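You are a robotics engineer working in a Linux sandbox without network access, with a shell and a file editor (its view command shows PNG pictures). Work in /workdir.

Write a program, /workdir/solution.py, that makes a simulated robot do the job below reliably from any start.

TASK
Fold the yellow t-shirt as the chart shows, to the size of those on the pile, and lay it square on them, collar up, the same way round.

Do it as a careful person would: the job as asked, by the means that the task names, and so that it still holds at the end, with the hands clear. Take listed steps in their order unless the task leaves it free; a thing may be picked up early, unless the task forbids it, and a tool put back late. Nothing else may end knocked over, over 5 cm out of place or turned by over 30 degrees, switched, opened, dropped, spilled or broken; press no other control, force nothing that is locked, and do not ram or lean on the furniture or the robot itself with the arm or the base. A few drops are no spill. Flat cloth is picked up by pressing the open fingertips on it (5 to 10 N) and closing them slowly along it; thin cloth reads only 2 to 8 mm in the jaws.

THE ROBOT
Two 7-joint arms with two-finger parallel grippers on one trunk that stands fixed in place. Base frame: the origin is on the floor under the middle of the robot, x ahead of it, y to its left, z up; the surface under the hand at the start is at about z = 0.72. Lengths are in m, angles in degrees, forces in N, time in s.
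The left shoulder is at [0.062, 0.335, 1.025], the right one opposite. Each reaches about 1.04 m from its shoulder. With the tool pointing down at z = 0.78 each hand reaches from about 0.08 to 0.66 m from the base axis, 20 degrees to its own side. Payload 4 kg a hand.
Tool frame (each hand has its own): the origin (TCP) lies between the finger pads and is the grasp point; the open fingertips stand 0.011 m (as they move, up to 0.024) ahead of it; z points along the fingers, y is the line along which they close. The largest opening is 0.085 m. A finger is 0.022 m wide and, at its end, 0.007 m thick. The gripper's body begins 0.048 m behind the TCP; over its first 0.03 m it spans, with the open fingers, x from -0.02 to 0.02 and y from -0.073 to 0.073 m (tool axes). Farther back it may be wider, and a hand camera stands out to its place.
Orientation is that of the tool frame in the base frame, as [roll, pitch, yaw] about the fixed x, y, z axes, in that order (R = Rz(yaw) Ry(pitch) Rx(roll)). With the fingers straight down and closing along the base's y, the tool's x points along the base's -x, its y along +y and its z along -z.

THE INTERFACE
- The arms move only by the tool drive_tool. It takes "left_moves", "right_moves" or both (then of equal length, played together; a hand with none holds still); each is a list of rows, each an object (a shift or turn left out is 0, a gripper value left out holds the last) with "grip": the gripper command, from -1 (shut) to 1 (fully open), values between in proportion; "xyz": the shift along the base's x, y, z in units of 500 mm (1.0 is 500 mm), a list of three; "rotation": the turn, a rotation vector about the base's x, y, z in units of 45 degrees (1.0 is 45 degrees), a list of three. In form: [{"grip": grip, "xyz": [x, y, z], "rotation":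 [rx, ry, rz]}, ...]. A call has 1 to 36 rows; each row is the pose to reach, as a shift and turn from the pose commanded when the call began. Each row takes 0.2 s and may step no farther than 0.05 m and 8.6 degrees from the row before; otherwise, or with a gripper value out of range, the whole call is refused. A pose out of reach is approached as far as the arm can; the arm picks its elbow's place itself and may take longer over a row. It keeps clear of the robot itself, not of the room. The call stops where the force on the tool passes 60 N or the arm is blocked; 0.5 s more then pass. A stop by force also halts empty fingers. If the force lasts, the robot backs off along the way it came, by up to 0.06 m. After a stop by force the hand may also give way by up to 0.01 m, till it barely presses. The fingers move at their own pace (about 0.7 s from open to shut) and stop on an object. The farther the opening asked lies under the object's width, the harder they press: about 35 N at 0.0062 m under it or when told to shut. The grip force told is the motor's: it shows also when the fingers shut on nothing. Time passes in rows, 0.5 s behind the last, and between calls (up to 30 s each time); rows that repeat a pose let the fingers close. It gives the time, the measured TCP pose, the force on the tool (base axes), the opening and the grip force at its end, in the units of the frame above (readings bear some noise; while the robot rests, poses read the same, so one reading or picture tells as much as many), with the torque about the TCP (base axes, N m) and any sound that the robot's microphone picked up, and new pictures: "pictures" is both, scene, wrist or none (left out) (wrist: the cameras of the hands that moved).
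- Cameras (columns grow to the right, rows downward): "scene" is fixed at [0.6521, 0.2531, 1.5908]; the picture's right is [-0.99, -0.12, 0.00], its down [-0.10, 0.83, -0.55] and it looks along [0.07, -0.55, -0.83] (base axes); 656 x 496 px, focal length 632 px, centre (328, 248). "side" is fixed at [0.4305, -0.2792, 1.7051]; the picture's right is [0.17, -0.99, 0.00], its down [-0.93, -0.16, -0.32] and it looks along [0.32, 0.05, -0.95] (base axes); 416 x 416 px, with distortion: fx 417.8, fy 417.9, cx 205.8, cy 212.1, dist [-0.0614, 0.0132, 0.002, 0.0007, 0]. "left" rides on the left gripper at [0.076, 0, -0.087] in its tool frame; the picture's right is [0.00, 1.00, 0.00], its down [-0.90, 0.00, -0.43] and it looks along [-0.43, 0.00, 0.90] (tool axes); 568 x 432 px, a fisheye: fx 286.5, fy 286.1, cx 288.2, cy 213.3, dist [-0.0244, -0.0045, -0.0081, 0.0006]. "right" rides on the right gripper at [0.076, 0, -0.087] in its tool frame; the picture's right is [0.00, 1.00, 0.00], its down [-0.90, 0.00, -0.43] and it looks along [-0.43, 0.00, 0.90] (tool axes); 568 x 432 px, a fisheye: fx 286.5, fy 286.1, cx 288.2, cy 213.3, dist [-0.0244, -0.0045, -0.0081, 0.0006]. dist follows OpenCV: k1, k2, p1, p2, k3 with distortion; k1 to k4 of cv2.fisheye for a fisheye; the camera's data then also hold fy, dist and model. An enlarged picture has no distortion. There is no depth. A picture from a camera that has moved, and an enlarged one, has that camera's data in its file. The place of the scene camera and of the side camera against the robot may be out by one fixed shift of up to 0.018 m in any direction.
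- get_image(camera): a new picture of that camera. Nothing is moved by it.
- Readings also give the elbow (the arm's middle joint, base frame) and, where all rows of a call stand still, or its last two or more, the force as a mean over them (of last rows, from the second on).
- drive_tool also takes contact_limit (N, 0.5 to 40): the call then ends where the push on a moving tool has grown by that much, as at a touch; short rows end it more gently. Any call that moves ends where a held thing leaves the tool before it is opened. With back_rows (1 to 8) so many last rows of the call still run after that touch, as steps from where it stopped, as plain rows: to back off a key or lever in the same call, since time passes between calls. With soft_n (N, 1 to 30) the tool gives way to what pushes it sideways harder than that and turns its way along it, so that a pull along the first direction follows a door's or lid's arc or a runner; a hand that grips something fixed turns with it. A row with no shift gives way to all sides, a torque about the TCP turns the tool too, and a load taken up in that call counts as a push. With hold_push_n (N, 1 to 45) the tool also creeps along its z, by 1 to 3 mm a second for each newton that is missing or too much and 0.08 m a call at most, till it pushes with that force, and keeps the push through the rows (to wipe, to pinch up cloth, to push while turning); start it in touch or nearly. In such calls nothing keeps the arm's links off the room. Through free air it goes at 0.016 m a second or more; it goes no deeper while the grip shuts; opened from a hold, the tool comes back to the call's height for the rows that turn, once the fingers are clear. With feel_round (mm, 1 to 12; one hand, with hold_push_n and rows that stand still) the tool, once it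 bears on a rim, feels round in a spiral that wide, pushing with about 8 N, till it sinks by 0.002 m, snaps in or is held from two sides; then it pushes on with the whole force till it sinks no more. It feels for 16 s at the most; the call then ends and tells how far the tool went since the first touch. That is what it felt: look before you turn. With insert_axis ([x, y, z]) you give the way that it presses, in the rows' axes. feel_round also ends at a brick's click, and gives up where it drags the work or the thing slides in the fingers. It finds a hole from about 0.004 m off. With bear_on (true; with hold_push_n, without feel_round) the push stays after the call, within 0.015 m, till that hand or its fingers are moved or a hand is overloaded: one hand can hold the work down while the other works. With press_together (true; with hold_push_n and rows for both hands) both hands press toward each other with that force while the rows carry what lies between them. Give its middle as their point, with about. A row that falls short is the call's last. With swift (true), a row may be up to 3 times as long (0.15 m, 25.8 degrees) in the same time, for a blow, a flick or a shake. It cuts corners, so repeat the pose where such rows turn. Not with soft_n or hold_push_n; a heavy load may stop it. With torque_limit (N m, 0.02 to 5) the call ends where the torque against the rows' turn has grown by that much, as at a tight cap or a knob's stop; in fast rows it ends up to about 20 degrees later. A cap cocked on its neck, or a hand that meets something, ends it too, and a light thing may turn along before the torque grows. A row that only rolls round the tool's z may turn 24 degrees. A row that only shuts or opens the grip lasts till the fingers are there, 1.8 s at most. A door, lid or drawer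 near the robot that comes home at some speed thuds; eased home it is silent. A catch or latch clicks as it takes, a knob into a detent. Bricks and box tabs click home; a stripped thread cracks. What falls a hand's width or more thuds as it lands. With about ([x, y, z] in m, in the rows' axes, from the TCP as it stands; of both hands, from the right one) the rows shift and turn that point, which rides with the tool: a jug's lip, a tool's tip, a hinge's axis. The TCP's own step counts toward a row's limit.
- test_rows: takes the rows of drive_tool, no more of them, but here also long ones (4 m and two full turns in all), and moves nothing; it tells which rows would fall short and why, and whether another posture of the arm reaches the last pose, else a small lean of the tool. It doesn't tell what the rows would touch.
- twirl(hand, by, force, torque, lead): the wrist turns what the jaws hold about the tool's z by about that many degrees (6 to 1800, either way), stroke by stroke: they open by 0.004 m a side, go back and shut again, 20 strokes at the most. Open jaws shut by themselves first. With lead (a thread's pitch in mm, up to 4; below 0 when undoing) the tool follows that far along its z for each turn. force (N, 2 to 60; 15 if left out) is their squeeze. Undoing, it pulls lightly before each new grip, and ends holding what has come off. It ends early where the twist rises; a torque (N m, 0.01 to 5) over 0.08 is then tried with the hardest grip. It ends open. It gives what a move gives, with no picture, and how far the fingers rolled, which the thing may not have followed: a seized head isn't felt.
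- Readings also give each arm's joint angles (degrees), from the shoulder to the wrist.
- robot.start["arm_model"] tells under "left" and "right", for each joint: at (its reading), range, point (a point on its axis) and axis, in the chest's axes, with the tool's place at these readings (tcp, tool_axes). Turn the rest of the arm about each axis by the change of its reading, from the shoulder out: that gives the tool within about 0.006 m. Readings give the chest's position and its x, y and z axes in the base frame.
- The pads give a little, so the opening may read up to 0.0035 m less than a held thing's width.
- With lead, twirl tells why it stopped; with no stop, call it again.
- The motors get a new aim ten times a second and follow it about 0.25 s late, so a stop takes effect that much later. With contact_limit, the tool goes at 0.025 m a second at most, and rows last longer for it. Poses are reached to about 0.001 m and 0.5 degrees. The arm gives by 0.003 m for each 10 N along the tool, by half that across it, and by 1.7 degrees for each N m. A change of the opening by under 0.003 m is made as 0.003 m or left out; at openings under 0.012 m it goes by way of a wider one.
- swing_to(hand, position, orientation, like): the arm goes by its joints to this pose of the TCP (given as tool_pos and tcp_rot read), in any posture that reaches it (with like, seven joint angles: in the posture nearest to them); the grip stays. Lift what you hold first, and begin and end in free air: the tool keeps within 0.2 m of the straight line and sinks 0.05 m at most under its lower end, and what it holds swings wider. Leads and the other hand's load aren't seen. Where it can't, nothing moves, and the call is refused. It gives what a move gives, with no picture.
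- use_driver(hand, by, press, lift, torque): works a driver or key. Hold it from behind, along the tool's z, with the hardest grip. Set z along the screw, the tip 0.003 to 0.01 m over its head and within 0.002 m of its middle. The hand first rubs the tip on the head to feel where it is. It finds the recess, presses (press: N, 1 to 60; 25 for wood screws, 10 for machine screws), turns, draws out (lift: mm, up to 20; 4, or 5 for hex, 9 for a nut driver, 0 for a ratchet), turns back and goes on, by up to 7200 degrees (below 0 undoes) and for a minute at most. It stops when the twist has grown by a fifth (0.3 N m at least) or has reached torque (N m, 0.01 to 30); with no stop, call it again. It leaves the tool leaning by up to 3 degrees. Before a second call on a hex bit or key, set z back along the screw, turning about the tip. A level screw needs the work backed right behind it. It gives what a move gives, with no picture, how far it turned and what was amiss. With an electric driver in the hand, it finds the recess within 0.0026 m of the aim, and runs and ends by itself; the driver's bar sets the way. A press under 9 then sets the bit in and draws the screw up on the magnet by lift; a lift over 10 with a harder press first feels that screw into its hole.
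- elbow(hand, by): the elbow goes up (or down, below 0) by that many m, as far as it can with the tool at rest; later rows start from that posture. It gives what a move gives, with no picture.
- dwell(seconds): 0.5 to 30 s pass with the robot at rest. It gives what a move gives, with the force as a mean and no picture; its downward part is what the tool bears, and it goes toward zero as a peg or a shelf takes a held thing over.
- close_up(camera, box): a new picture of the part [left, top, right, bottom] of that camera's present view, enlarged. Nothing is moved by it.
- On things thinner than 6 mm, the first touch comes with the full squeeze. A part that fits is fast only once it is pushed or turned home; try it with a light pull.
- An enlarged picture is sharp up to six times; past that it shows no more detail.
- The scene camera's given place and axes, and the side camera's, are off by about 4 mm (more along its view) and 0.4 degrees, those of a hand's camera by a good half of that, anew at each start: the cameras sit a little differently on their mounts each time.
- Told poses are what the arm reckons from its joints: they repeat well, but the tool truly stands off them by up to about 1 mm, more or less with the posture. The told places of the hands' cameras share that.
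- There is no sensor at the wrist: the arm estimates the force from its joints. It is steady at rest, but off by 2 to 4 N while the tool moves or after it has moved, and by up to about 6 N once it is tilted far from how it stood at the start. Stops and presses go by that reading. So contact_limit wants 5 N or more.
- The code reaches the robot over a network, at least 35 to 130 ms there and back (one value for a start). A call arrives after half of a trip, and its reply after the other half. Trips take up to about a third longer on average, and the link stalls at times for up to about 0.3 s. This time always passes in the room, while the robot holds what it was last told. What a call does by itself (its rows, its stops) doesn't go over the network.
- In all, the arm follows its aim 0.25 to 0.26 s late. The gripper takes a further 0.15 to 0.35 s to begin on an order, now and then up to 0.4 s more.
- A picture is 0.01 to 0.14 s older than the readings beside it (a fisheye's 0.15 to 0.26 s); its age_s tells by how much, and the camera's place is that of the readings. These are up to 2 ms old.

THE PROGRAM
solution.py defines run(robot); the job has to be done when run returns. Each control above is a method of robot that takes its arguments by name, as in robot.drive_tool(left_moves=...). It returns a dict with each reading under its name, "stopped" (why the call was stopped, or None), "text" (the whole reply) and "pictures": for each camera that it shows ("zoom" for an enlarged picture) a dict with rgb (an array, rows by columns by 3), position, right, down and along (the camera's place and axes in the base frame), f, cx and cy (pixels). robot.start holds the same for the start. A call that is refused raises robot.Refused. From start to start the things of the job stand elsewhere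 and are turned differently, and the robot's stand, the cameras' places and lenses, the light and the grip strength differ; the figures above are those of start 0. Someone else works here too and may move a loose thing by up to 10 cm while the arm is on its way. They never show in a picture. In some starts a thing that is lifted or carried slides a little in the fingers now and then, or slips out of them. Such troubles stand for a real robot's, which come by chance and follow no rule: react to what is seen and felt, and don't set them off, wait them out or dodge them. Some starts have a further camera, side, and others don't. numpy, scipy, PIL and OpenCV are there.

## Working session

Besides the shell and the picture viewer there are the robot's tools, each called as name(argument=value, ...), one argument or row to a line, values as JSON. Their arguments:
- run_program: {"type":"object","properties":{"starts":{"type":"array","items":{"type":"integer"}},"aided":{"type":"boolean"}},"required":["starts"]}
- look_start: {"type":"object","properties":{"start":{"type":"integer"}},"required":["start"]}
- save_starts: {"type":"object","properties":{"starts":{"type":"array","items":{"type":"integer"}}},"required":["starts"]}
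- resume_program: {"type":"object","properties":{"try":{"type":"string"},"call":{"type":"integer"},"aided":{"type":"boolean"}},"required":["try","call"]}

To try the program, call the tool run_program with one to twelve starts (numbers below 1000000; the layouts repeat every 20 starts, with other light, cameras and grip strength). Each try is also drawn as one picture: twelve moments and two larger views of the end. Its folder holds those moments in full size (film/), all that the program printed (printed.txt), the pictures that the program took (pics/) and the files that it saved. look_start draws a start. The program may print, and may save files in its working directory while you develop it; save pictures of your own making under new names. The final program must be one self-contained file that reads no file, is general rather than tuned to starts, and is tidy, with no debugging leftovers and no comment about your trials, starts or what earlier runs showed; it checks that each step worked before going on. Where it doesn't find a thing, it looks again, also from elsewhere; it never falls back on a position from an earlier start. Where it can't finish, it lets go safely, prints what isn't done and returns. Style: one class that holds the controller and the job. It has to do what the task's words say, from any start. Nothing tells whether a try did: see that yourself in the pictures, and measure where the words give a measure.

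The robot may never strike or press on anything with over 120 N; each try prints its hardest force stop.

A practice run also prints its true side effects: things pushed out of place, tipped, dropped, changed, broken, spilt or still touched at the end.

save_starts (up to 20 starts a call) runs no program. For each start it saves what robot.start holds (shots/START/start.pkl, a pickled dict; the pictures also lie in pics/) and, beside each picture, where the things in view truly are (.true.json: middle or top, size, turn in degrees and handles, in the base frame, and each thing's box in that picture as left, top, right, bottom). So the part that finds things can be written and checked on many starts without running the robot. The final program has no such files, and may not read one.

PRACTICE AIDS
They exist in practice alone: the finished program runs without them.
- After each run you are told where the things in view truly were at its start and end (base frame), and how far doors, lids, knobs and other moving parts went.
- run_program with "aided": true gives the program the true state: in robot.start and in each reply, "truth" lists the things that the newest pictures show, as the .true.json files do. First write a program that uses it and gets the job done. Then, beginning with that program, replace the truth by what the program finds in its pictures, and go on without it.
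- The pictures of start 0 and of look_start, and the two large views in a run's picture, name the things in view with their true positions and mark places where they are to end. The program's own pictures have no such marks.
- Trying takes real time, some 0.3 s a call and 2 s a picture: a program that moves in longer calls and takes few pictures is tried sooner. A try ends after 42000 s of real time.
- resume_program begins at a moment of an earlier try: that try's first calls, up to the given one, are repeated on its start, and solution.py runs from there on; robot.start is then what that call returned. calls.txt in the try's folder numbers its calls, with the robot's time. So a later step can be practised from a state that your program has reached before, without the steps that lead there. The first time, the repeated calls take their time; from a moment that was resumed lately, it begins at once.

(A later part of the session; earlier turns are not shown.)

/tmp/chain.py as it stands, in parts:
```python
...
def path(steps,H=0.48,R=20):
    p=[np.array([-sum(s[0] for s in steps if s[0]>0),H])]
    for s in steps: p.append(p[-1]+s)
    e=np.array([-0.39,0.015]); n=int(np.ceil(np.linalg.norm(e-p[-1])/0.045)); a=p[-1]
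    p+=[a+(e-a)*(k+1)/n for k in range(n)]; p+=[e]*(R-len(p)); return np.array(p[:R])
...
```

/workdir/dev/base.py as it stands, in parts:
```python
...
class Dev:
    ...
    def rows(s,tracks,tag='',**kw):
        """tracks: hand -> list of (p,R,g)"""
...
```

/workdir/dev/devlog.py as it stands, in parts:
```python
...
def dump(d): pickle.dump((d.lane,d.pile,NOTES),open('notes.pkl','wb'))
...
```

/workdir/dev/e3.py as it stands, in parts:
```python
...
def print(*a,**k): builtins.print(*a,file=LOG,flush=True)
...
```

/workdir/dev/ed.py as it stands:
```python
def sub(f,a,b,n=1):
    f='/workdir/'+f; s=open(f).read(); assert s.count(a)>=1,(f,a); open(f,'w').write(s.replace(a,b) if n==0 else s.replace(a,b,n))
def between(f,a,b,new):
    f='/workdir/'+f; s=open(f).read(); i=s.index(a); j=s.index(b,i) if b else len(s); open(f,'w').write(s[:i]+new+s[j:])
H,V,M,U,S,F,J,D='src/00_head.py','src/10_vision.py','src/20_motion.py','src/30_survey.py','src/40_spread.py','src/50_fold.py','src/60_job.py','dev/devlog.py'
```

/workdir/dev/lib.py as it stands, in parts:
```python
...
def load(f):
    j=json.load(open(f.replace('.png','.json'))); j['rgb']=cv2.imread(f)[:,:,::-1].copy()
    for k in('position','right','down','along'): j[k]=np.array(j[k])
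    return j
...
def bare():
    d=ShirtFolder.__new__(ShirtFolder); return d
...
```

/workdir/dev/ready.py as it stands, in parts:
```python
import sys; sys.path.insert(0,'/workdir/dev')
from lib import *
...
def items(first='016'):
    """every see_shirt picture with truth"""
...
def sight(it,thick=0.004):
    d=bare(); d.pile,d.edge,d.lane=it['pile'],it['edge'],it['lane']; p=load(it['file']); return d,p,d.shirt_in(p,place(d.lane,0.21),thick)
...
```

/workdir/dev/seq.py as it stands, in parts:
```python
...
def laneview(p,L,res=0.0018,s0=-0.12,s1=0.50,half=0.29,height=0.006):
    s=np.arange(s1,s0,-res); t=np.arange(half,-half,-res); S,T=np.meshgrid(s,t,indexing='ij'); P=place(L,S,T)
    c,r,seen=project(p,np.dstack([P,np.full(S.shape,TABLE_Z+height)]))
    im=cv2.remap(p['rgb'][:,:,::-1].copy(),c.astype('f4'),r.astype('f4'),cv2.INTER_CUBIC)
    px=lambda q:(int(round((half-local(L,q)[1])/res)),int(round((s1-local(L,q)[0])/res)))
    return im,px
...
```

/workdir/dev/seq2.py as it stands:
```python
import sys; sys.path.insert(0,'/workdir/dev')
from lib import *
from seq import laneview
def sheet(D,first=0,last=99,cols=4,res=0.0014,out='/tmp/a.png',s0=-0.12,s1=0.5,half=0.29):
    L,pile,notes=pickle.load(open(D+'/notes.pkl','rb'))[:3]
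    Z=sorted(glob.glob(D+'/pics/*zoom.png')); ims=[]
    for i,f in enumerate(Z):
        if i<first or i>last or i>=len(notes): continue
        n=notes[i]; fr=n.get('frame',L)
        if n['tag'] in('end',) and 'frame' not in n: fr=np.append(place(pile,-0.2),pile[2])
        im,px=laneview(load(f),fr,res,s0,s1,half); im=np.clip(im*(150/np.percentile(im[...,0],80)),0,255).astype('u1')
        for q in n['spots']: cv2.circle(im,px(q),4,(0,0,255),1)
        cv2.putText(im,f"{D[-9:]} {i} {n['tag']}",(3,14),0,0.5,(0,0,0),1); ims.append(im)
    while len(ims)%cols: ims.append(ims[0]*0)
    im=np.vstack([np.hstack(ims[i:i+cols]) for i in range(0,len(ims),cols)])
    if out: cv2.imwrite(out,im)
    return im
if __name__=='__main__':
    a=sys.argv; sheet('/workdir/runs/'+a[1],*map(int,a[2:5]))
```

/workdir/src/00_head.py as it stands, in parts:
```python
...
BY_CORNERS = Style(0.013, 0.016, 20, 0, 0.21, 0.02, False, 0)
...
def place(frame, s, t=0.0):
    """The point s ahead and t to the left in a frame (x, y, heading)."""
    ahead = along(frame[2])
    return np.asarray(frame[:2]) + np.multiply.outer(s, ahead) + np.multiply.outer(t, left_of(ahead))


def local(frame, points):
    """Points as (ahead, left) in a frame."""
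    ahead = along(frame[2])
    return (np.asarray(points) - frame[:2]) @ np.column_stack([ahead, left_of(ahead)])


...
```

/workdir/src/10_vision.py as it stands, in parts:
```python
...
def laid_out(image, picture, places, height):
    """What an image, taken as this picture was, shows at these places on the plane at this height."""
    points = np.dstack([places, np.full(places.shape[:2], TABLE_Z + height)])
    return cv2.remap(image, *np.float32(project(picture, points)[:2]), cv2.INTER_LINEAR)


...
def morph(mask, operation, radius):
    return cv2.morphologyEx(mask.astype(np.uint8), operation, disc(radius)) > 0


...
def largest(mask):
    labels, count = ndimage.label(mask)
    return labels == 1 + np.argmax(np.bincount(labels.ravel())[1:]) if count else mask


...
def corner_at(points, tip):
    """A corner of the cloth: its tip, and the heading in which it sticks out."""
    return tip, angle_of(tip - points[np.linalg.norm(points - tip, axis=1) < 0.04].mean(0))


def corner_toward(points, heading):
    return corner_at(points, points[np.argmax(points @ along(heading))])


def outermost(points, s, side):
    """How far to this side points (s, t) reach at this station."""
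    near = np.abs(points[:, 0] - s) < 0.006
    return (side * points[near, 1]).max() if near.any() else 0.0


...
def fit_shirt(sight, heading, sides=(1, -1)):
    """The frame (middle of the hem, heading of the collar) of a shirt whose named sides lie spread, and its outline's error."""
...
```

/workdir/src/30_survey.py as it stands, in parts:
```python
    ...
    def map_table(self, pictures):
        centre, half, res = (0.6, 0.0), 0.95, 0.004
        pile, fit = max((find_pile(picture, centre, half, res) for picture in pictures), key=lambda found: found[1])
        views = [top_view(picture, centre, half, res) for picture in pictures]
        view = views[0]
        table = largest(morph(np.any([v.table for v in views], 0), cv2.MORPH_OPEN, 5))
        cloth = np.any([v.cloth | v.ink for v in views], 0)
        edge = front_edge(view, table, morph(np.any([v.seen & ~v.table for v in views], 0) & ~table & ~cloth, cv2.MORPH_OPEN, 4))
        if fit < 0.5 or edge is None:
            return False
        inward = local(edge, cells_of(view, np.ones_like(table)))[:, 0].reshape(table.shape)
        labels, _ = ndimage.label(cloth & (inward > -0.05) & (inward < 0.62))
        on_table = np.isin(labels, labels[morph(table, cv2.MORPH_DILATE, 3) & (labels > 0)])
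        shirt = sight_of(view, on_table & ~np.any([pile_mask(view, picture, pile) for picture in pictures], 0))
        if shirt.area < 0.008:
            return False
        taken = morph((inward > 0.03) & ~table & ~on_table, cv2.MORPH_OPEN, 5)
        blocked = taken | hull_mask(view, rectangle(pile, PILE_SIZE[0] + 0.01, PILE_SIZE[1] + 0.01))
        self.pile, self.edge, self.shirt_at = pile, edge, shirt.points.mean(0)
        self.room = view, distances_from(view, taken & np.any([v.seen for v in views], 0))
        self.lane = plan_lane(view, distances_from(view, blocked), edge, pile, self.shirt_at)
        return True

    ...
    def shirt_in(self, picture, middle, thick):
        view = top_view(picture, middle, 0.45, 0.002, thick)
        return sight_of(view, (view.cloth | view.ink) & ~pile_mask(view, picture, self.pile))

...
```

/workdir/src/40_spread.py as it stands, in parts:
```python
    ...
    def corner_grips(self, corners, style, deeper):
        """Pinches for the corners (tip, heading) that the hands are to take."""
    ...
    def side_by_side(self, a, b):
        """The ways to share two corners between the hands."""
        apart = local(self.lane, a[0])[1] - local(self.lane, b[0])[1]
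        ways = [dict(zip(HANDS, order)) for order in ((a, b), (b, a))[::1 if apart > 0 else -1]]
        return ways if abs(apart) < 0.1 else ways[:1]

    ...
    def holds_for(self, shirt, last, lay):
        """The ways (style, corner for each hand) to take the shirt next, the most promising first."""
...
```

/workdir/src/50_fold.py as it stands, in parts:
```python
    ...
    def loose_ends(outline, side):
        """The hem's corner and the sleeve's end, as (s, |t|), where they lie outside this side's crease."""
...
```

View /tmp/a.png

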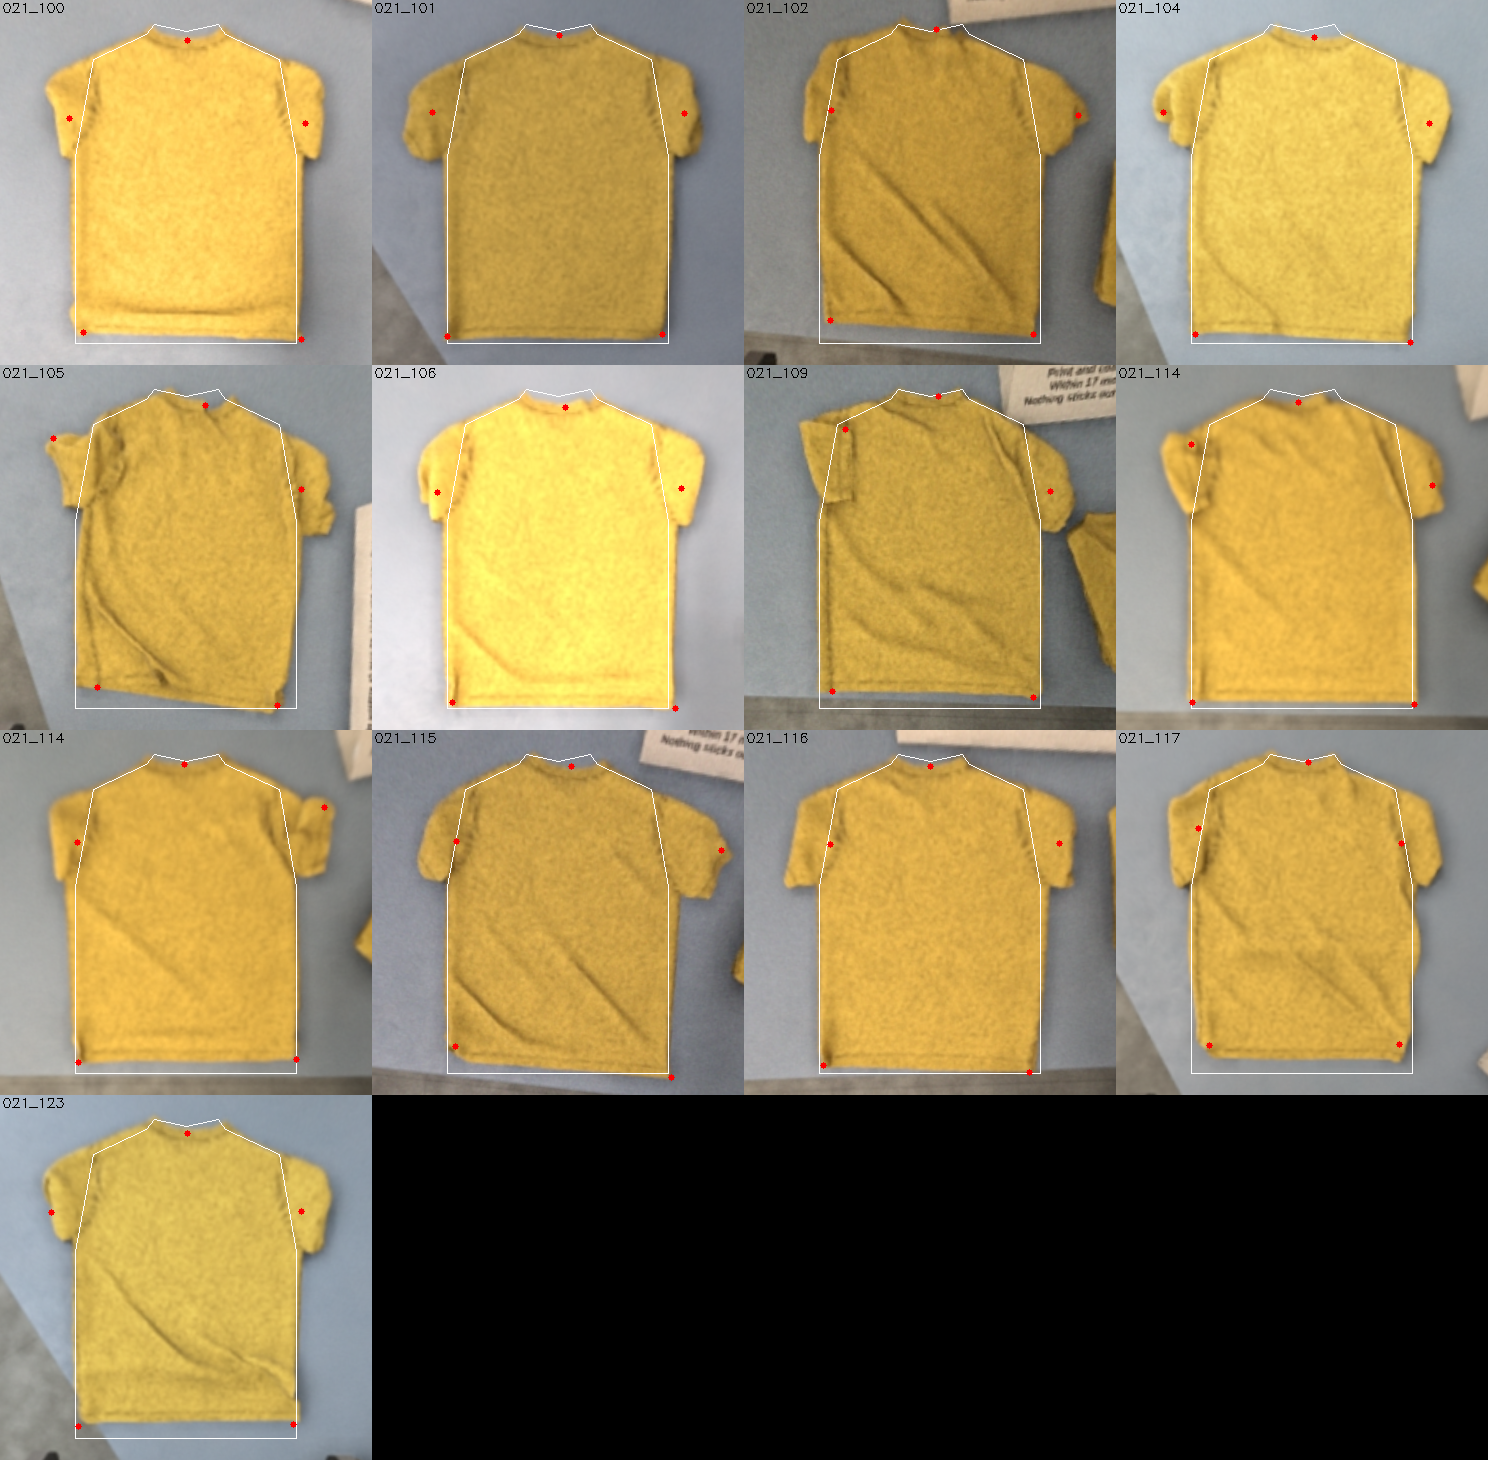

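```bash
cd /workdir && cat > /tmp/cr.py <<'E'
import sys; sys.path.insert(0,'/workdir/dev')
from ready import *
I=items('017'); R=[]
for i,it in enumerate(I):
    if not it['ready']: continue
    seq=[]
    for x in I[i+1:i+6]:
        if x['tag']!='side' or x['name']!=it['name']: break
        seq.append(x)
    if len(seq)!=2: continue
    d,p,s=sight(it); fr,e=fit_shirt(s,d.lane[2]); s1=sight(seq[0],.007)[2]; s2=sight(seq[1],.007)[2]; fr2=fit_shirt(s1,fr[2],(1,))[0]
    O=[local(fr,x.points) for x in(s,s1,s2)]; n=[local(fr,x['T'][4])[1] for x in(it,*seq)]
    e0=d.loose_ends(O[0],-1); e1=d.loose_ends(local(fr2,s1.points),1)
    if len(e0)<2 or len(e1)<2: continue
    ax=[local(fr,place(fr2,x))[1] for x in(.03,.36)]
    ed=lambda o,side:[np.mean([outermost(o,x+k,side) for k in(-.012,0,.012)]) for x in(.05,.2,.37)]
    row=[*n,*ax,*e0[1],*e1[1],*ed(O[1],-1),*ed(O[2],-1),*ed(O[2],1)]; R.append(dict(name=it['name'],row=np.array(row),it=it,seq=seq))
    f=lambda a:' '.join('%4.0f'%(1000*x) for x in a)
    print(it['name'].ljust(8),'neck',f(row[:3]),'| ax2',f(row[3:5]),'| slv',f(row[5:9]),'| R1',f(row[9:12]),'| R2',f(row[12:15]),'| L2',f(row[15:]))
A=np.array([r['row'] for r in R])*1000; print(A.mean(0).round(1)); print(A.std(0).round(1)); pickle.dump(R,open('/tmp/cr.pkl','wb'))
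E
python3 /tmp/cr.py
```

```text
017_39   neck   -4   -7   -7 | ax2   -2    6 | slv  335  210  383  157 | R1   89   94   97 | R2   90   94   97 | L2   89   99  100
017_44   neck    4    5    5 | ax2   -0    7 | slv  348  211  340  175 | R1   96   92   90 | R2   91   92   90 | L2   94  101   97
017_48   neck   11   10   10 | ax2   -0   17 | slv  354  196  377  186 | R1   93   91   84 | R2   91   90   83 | L2   95  106  107
017_50   neck    4    3    3 | ax2   -3    9 | slv  330  204  352  194 | R1   96   95   91 | R2   94   94   89 | L2   86   90   93
017_60   neck   -3   -3   -3 | ax2    4   10 | slv  352  188  354  211 | R1   92  100   94 | R2   90  100   98 | L2   91  105  110
018_73   neck  -10  -11  -10 | ax2    2    2 | slv  336  251  372  178 | R1  100   90   86 | R2   98   89   86 | L2   93   96   89
018_80   neck    2   -0    1 | ax2   -1    2 | slv  332  216  359  193 | R1   88   96   97 | R2   89   95   99 | L2   81   84   86
019_167  neck   -7   -7   -7 | ax2   -0    0 | slv  349  197  330  174 | R1   95   95   93 | R2   91   93   91 | L2   91   95   97
019_62   neck   11   10    9 | ax2   -3    4 | slv  353  233  348  188 | R1   91   95   85 | R2   91   94   85 | L2   72   88  103
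019_66   neck   -7   -6   -7 | ax2    3   16 | slv  362  186  367  201 | R1   77   76   71 | R2   77   80   78 | L2   96  109  121
019_71   neck   18   17   14 | ax2    0    4 | slv  350  204  381  191 | R1   94   98   94 | R2   90   95   95 | L2   92  101   91
019_78   neck   -9   -9   -9 | ax2    0    8 | slv  335  208  337  198 | R1  101  102  100 | R2   99  102  100 | L2   96  107  114
019_78   neck    3   -0   -0 | ax2   -5   17 | slv  367  184  352  187 | R1   89   92   86 | R2   89   92   86 | L2   94   99  106
020_68   neck   -5   -4   -5 | ax2   -3    3 | slv  358  186  364  177 | R1   91   94   91 | R2   90   94   91 | L2   76   91   91
020_70   neck   -2   -2   -2 | ax2   -4   -1 | slv  372  189  360  197 | R1   83   86   81 | R2   81   86   82 | L2   80   83   81
020_72   neck  -12  -13  -14 | ax2    6   -3 | slv  335  210  336  223 | R1   86   97  102 | R2   83   95  100 | L2  101  102   94
020_79   neck   -7   -7   -8 | ax2    2    4 | slv  337  194  352  208 | R1   89   99  104 | R2   91   99  107 | L2   83   96  101
020_79   neck    6    4    4 | ax2   -3   13 | slv  356  197  358  199 | R1   92   95   90 | R2   91   95   90 | L2   71   84   92
021_100  neck   -2   -2   -1 | ax2   -2   10 | slv  367  188  374  181 | R1   84   91   88 | R2   88   92   88 | L2   75   88   92
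021_102  neck   -9  -11  -11 | ax2   -9   10 | slv  335  217  368  160 | R1   91   97   99 | R2   87   97   99 | L2   81   90   95
021_106  neck  -11  -10   -9 | ax2   -4   15 | slv  360  200  368  174 | R1   82   75   69 | R2   80   74   69 | L2   78   97  111
021_114  neck    2    1    4 | ax2    1   14 | slv  368  204  378  174 | R1   93  102  110 | R2   91  100  108 | L2  151  114   90
[ -1.3  -2.   -2.   -1.    7.6 349.7 203.4 359.5 187.6  90.6  93.3  90.9  89.2  92.9  91.3  89.3  96.8  98.2]
[ 7.9  7.6  7.4  3.2  5.8 13.2 15.9 15.  15.7  5.7  6.8  9.6  5.1  6.1  9.1 15.8  8.4  9.6]
```

```bash
cd /workdir && python3 - <<'E'
import sys; sys.path.insert(0,'/workdir/dev')
from seq2 import *
R=[]
for n in(116,105,115,104,117):
    D='/workdir/runs/021_start%d'%n; notes=pickle.load(open(D+'/notes.pkl','rb'))[2]; k=[i for i,x in enumerate(notes) if x['tag']=='cleared'][-1]
    im=sheet(D,k+1,k+7,7,0.0026,None,-0.15,0.5,0.3); R.append(im)
cv2.imwrite('/tmp/a.png',np.vstack(R))
E
```

```text
(no output)
```

View /tmp/a.png

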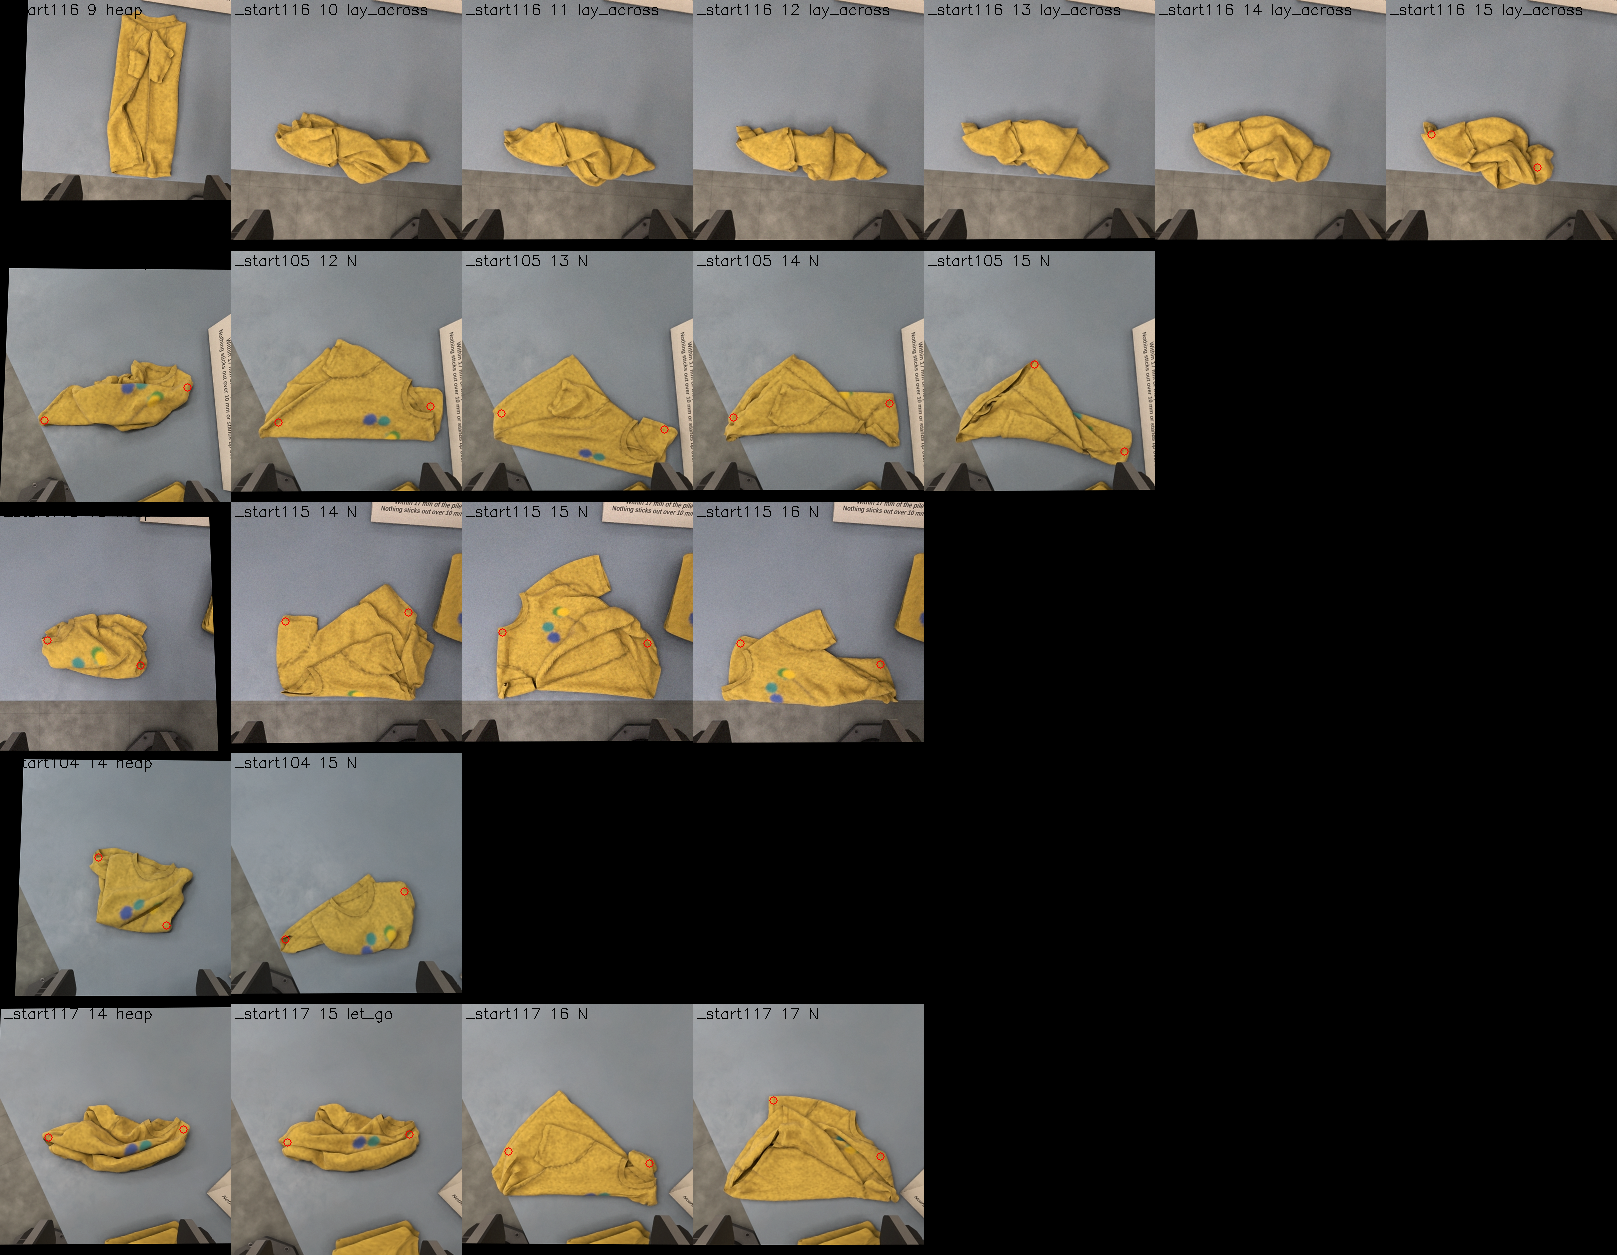

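```bash
cd /workdir && grep -n "^PILE " runs/021_start116/log.txt; cat > /tmp/d116.py <<'E'
import sys; sys.path.insert(0,'/workdir/dev')
from ready import *
I=[x for x in items('021') if x['name']=='021_116']; P=sorted(glob.glob('/workdir/runs/021_start116/pics/*.png'))
it=I[9]; i=P.index(it['file']); print([p[-14:] for p in P[i-5:i+1]])
d=bare(); pics=[load(f) for f in P[i-4:i]]; print(d.map_table(pics),d.pile,d.edge,d.lane); d.heaped=False
im=np.uint8(np.clip(d.room[1]*2000+60,0,255)*(d.room[1]>0))[::-1,::-1]; cv2.imwrite('/tmp/a.png',np.hstack([cv2.cvtColor(im,8)[:432],pics[0]['rgb'][:,:,::-1],pics[2]['rgb'][:,:,::-1]]))
for it in I[9:12]:
    s=d.shirt_in(load(it['file']),place(d.lane,.21),.004)
    for st,c in d.holds_for(s,None,1):
        try: d.corner_grips(c,st,0.012); print('ok')
        except OutOfReach as e: print(it['k'],{h:(x[0].round(2),round(x[1])) for h,x in c.items()},e)
E
python3 /tmp/d116.py
```

```text
4:PILE (.741,.116,1.587) EDGE (.478,.350,.222) LANE (.480,.435,.000) SHIRT (.677,.358)
95:PILE (.740,.116,1.391) EDGE (.477,.652,-2.426) LANE (.440,.515,4.000) SHIRT (.702,.460)
['s/113_zoom.png', 's/117_left.png', '/118_right.png', 's/120_left.png', '/121_right.png', 's/124_left.png']
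True [0.74  0.116 1.391] [ 0.477  0.652 -2.426] [0.44  0.515 4.   ]
9 {'left': (array([0.92, 0.49]), 0), 'right': (array([0.49, 0.38]), -137)} a corner of the shirt lies too near to something else
9 {'left': (array([0.49, 0.38]), -137), 'right': (array([0.92, 0.49]), 0)} the right hand has no room to pinch the cloth
10 {'left': (array([0.58, 0.71]), 80), 'right': (array([0.54, 0.31]), -116)} a corner of the shirt lies too near to something else
11 {'left': (array([0.58, 0.72]), 57), 'right': (array([0.52, 0.32]), -103)} a corner of the shirt lies too near to something else
```

View /tmp/a.png

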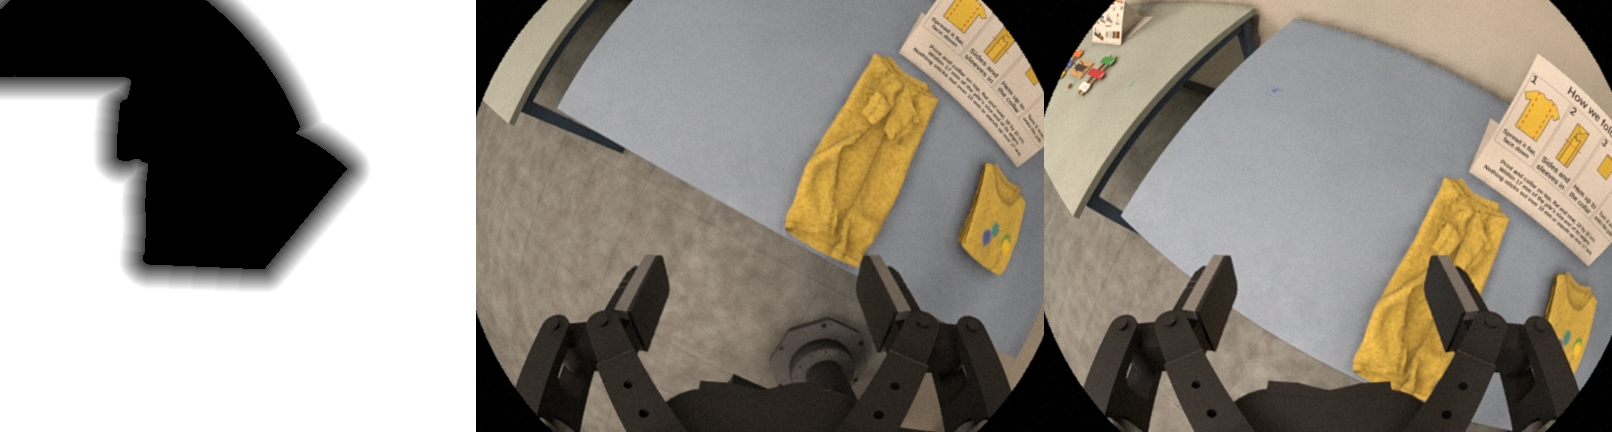

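```bash
cd /workdir && cat > /tmp/ed5.py <<'E'
from ed import *
sub(U,'''        table = largest(morph(np.any([v.table for v in views], 0), cv2.MORPH_OPEN, 5))
        cloth = np.any([v.cloth | v.ink for v in views], 0)
''','''        table = morph(np.any([v.table for v in views], 0), cv2.MORPH_OPEN, 5)
        cloth = np.any([v.cloth | v.ink for v in views], 0)
        table &= largest(table | morph(morph(cloth, cv2.MORPH_OPEN, 3), cv2.MORPH_DILATE, 4))
''')
E
cat > /tmp/sv.py <<'E'
import sys; sys.path.insert(0,'/workdir/dev')
from ready import *
out={}
for it in items('018'):
    if it['tag']!='heap': continue
    P=sorted(glob.glob(os.path.dirname(it['file'])+'/*.png')); i=P.index(it['file']); d=bare()
    ok=d.map_table([load(f) for f in P[i-4:i]])
    out[it['name'],it['k']]=(d.edge,d.lane,(d.room[1]>0).sum(),d.shirt_at) if ok else None
pickle.dump(out,open(sys.argv[1],'wb'))
E
python3 /tmp/sv.py /tmp/sv0.pkl & sleep 3; PYTHONPATH=dev python3 /tmp/ed5.py; python3 /tmp/sv.py /tmp/sv1.pkl; wait; python3 - <<'E'
import pickle,numpy as np
np.set_printoptions(suppress=True,precision=3)
a,b=(pickle.load(open('/tmp/sv%d.pkl'%i,'rb')) for i in(0,1)); print(len(a))
for k in a:
    if a[k] is None or b[k] is None: print(k,a[k],b[k]); continue
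    if abs(a[k][2]-b[k][2])>300 or np.abs(a[k][1]-b[k][1]).max()>1e-6 or abs(a[k][0][2]-b[k][0][2])>.3: print(k,*a[k],'\n    ',*b[k])
E
```

```text
55
('021_100', 12) [ 0.483 -0.278 -0.043] [0.53 0.   0.  ] 184959 [ 0.65 -0.04] 
     [ 0.483 -0.278 -0.043] [0.53 0.   0.  ] 185525 [ 0.65 -0.04]
('021_116', 9) [ 0.477  0.652 -2.426] [0.44  0.515 4.   ] 175541 [0.702 0.46 ] 
     [0.478 0.32  0.073] [0.465 0.415 0.   ] 197903 [0.702 0.46 ]
```

```bash
cd /workdir && cat > /tmp/nl.py <<'E'
import sys; sys.path.insert(0,'/workdir/dev')
from ready import *
from seq2 import laneview
I=items('016'); rows=[]; cur=[]
for i,it in enumerate(I[:-1]):
    nx=I[i+1]
    if nx['name']==it['name'] and nx['tag']=='N' and it['tag']!='heap' or (cur and nx['name']==it['name'] and it['tag']=='N'):
        cur.append(it)
        if nx['tag']!='N': rows.append(cur); cur=[]
    elif cur: cur.append(it); rows.append(cur); cur=[]
T=[]
for r in rows:
    if r[0]['name'] in('021_105','021_115','021_104','021_117'): continue
    for it in r:
        notes=pickle.load(open(os.path.dirname(it['file'])+'/../notes.pkl','rb'))[2]
        im,px=laneview(load(it['zoom']),it['lane'],0.0031,-0.08,0.48,0.31); im=np.clip(im*(150/np.percentile(im[...,0],80)),0,255).astype('u1')
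        for q in notes[it['k']]['spots']: cv2.circle(im,px(q),4,(0,0,255),2)
        for j,q in enumerate(it['T'][:4]): cv2.circle(im,px(q),2,(255,0,0) if j<2 else (0,128,0),-1)
        cv2.putText(im,'%s %d %s'%(it['name'],it['k'],it['tag']),(3,12),0,0.42,(0,0,0),1)
        if it is r[0]: im[:,:3]=255
        T.append(im)
print(len(T),len(rows))
while len(T)%8: T.append(T[0]*0)
cv2.imwrite('/tmp/a.png',np.vstack([np.hstack(T[i:i+8]) for i in range(0,len(T),8)]))
E
python3 /tmp/nl.py
```

```text
32 17
```

View /tmp/a.png

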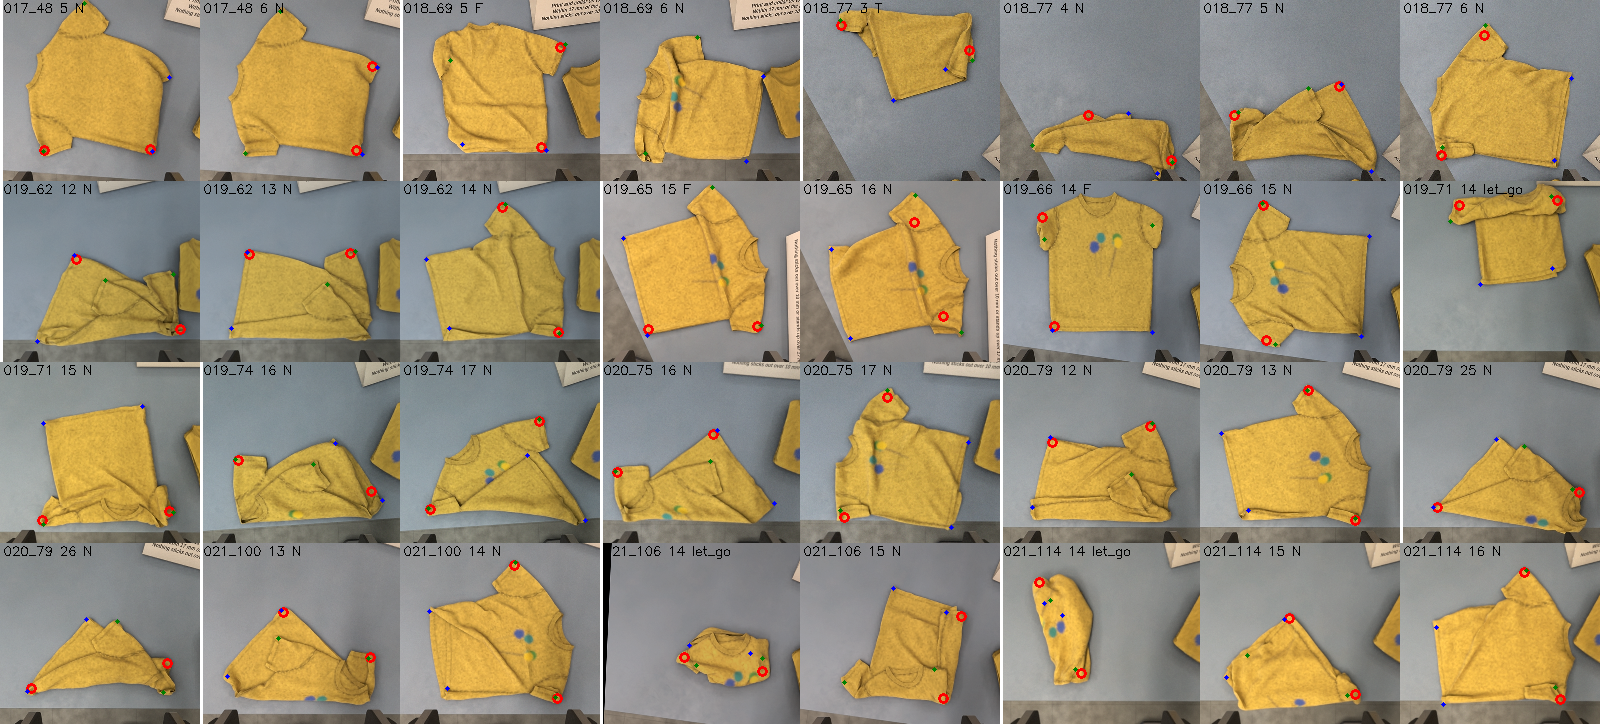

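```bash
cd /workdir && cat > /tmp/ed6.py <<'E'
from ed import *
between(S,'''            far = {hand: corner_toward(points, heading + side * 60)''','''        ends = [corner_at(points, tip)''','''            lowest = corner_toward(points, heading)
            opposite = corner_at(points, points[np.argmax(np.linalg.norm(points - lowest[0], axis=1))])
            beside = corner_toward(points, heading + math.copysign(60, local((*lowest[0], heading), opposite[0])[1]))
            for partner in [beside] * bool(lay % 4 and np.linalg.norm(beside[0] - lowest[0]) > 0.2) + [opposite]:
                yield from ((BY_CORNERS, corners) for corners in self.side_by_side(lowest, partner))
''')
E
PYTHONPATH=dev python3 /tmp/ed6.py; cat > /tmp/col.py <<'E'
import sys; sys.path.insert(0,'/workdir/dev')
from ready import *
out=[]
for it in items('016'):
    if it['ready'] is None: continue
    d,p,s=sight(it); fr,e=fit_shirt(s,d.lane[2])
    if e>0.0105 or s.ink is not None or abs(local(fr,it['T'][4])[0]-.43)>.03: continue
    out.append(dict(it=it,fr=fr,e=e,sight=(tuple(s.view),*tuple(s)[1:]),neck=local(fr,it['T'][4]),T=local(fr,it['T'])))
pickle.dump(out,open('/tmp/col.pkl','wb')); print(len(out)); T=[]
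for o in out[-56:]:
    p=load(o['it']['file']); res=0.0011; fr=o['fr']
    S,Tt=np.meshgrid(np.arange(0.47,0.36,-res),np.arange(0.115,-0.115,-res),indexing='ij'); im=laid_out(p['rgb'][:,:,::-1].copy(),p,place(fr,S,Tt),0.004); im=np.clip(im*(200/np.percentile(im[...,2],80)),0,255).astype('u1')
    px=lambda P:np.round((np.array([.115,.47])-np.asarray(P)[:,::-1])/res).astype(np.int32)
    cv2.circle(im,tuple(map(int,px([o['neck']])[0])),2,(0,0,255),-1); im[:12,im.shape[1]//2]=255
    cv2.putText(im,o['it']['name']+' %.0f'%(1000*o['neck'][1]),(2,10),0,.38,(0,0,0),1); T.append(im)
while len(T)%7: T.append(T[0]*0)
cv2.imwrite('/tmp/a.png',np.vstack([np.hstack(T[i:i+7]) for i in range(0,len(T),7)]))
E
python3 /tmp/col.py
```

```text
102
```

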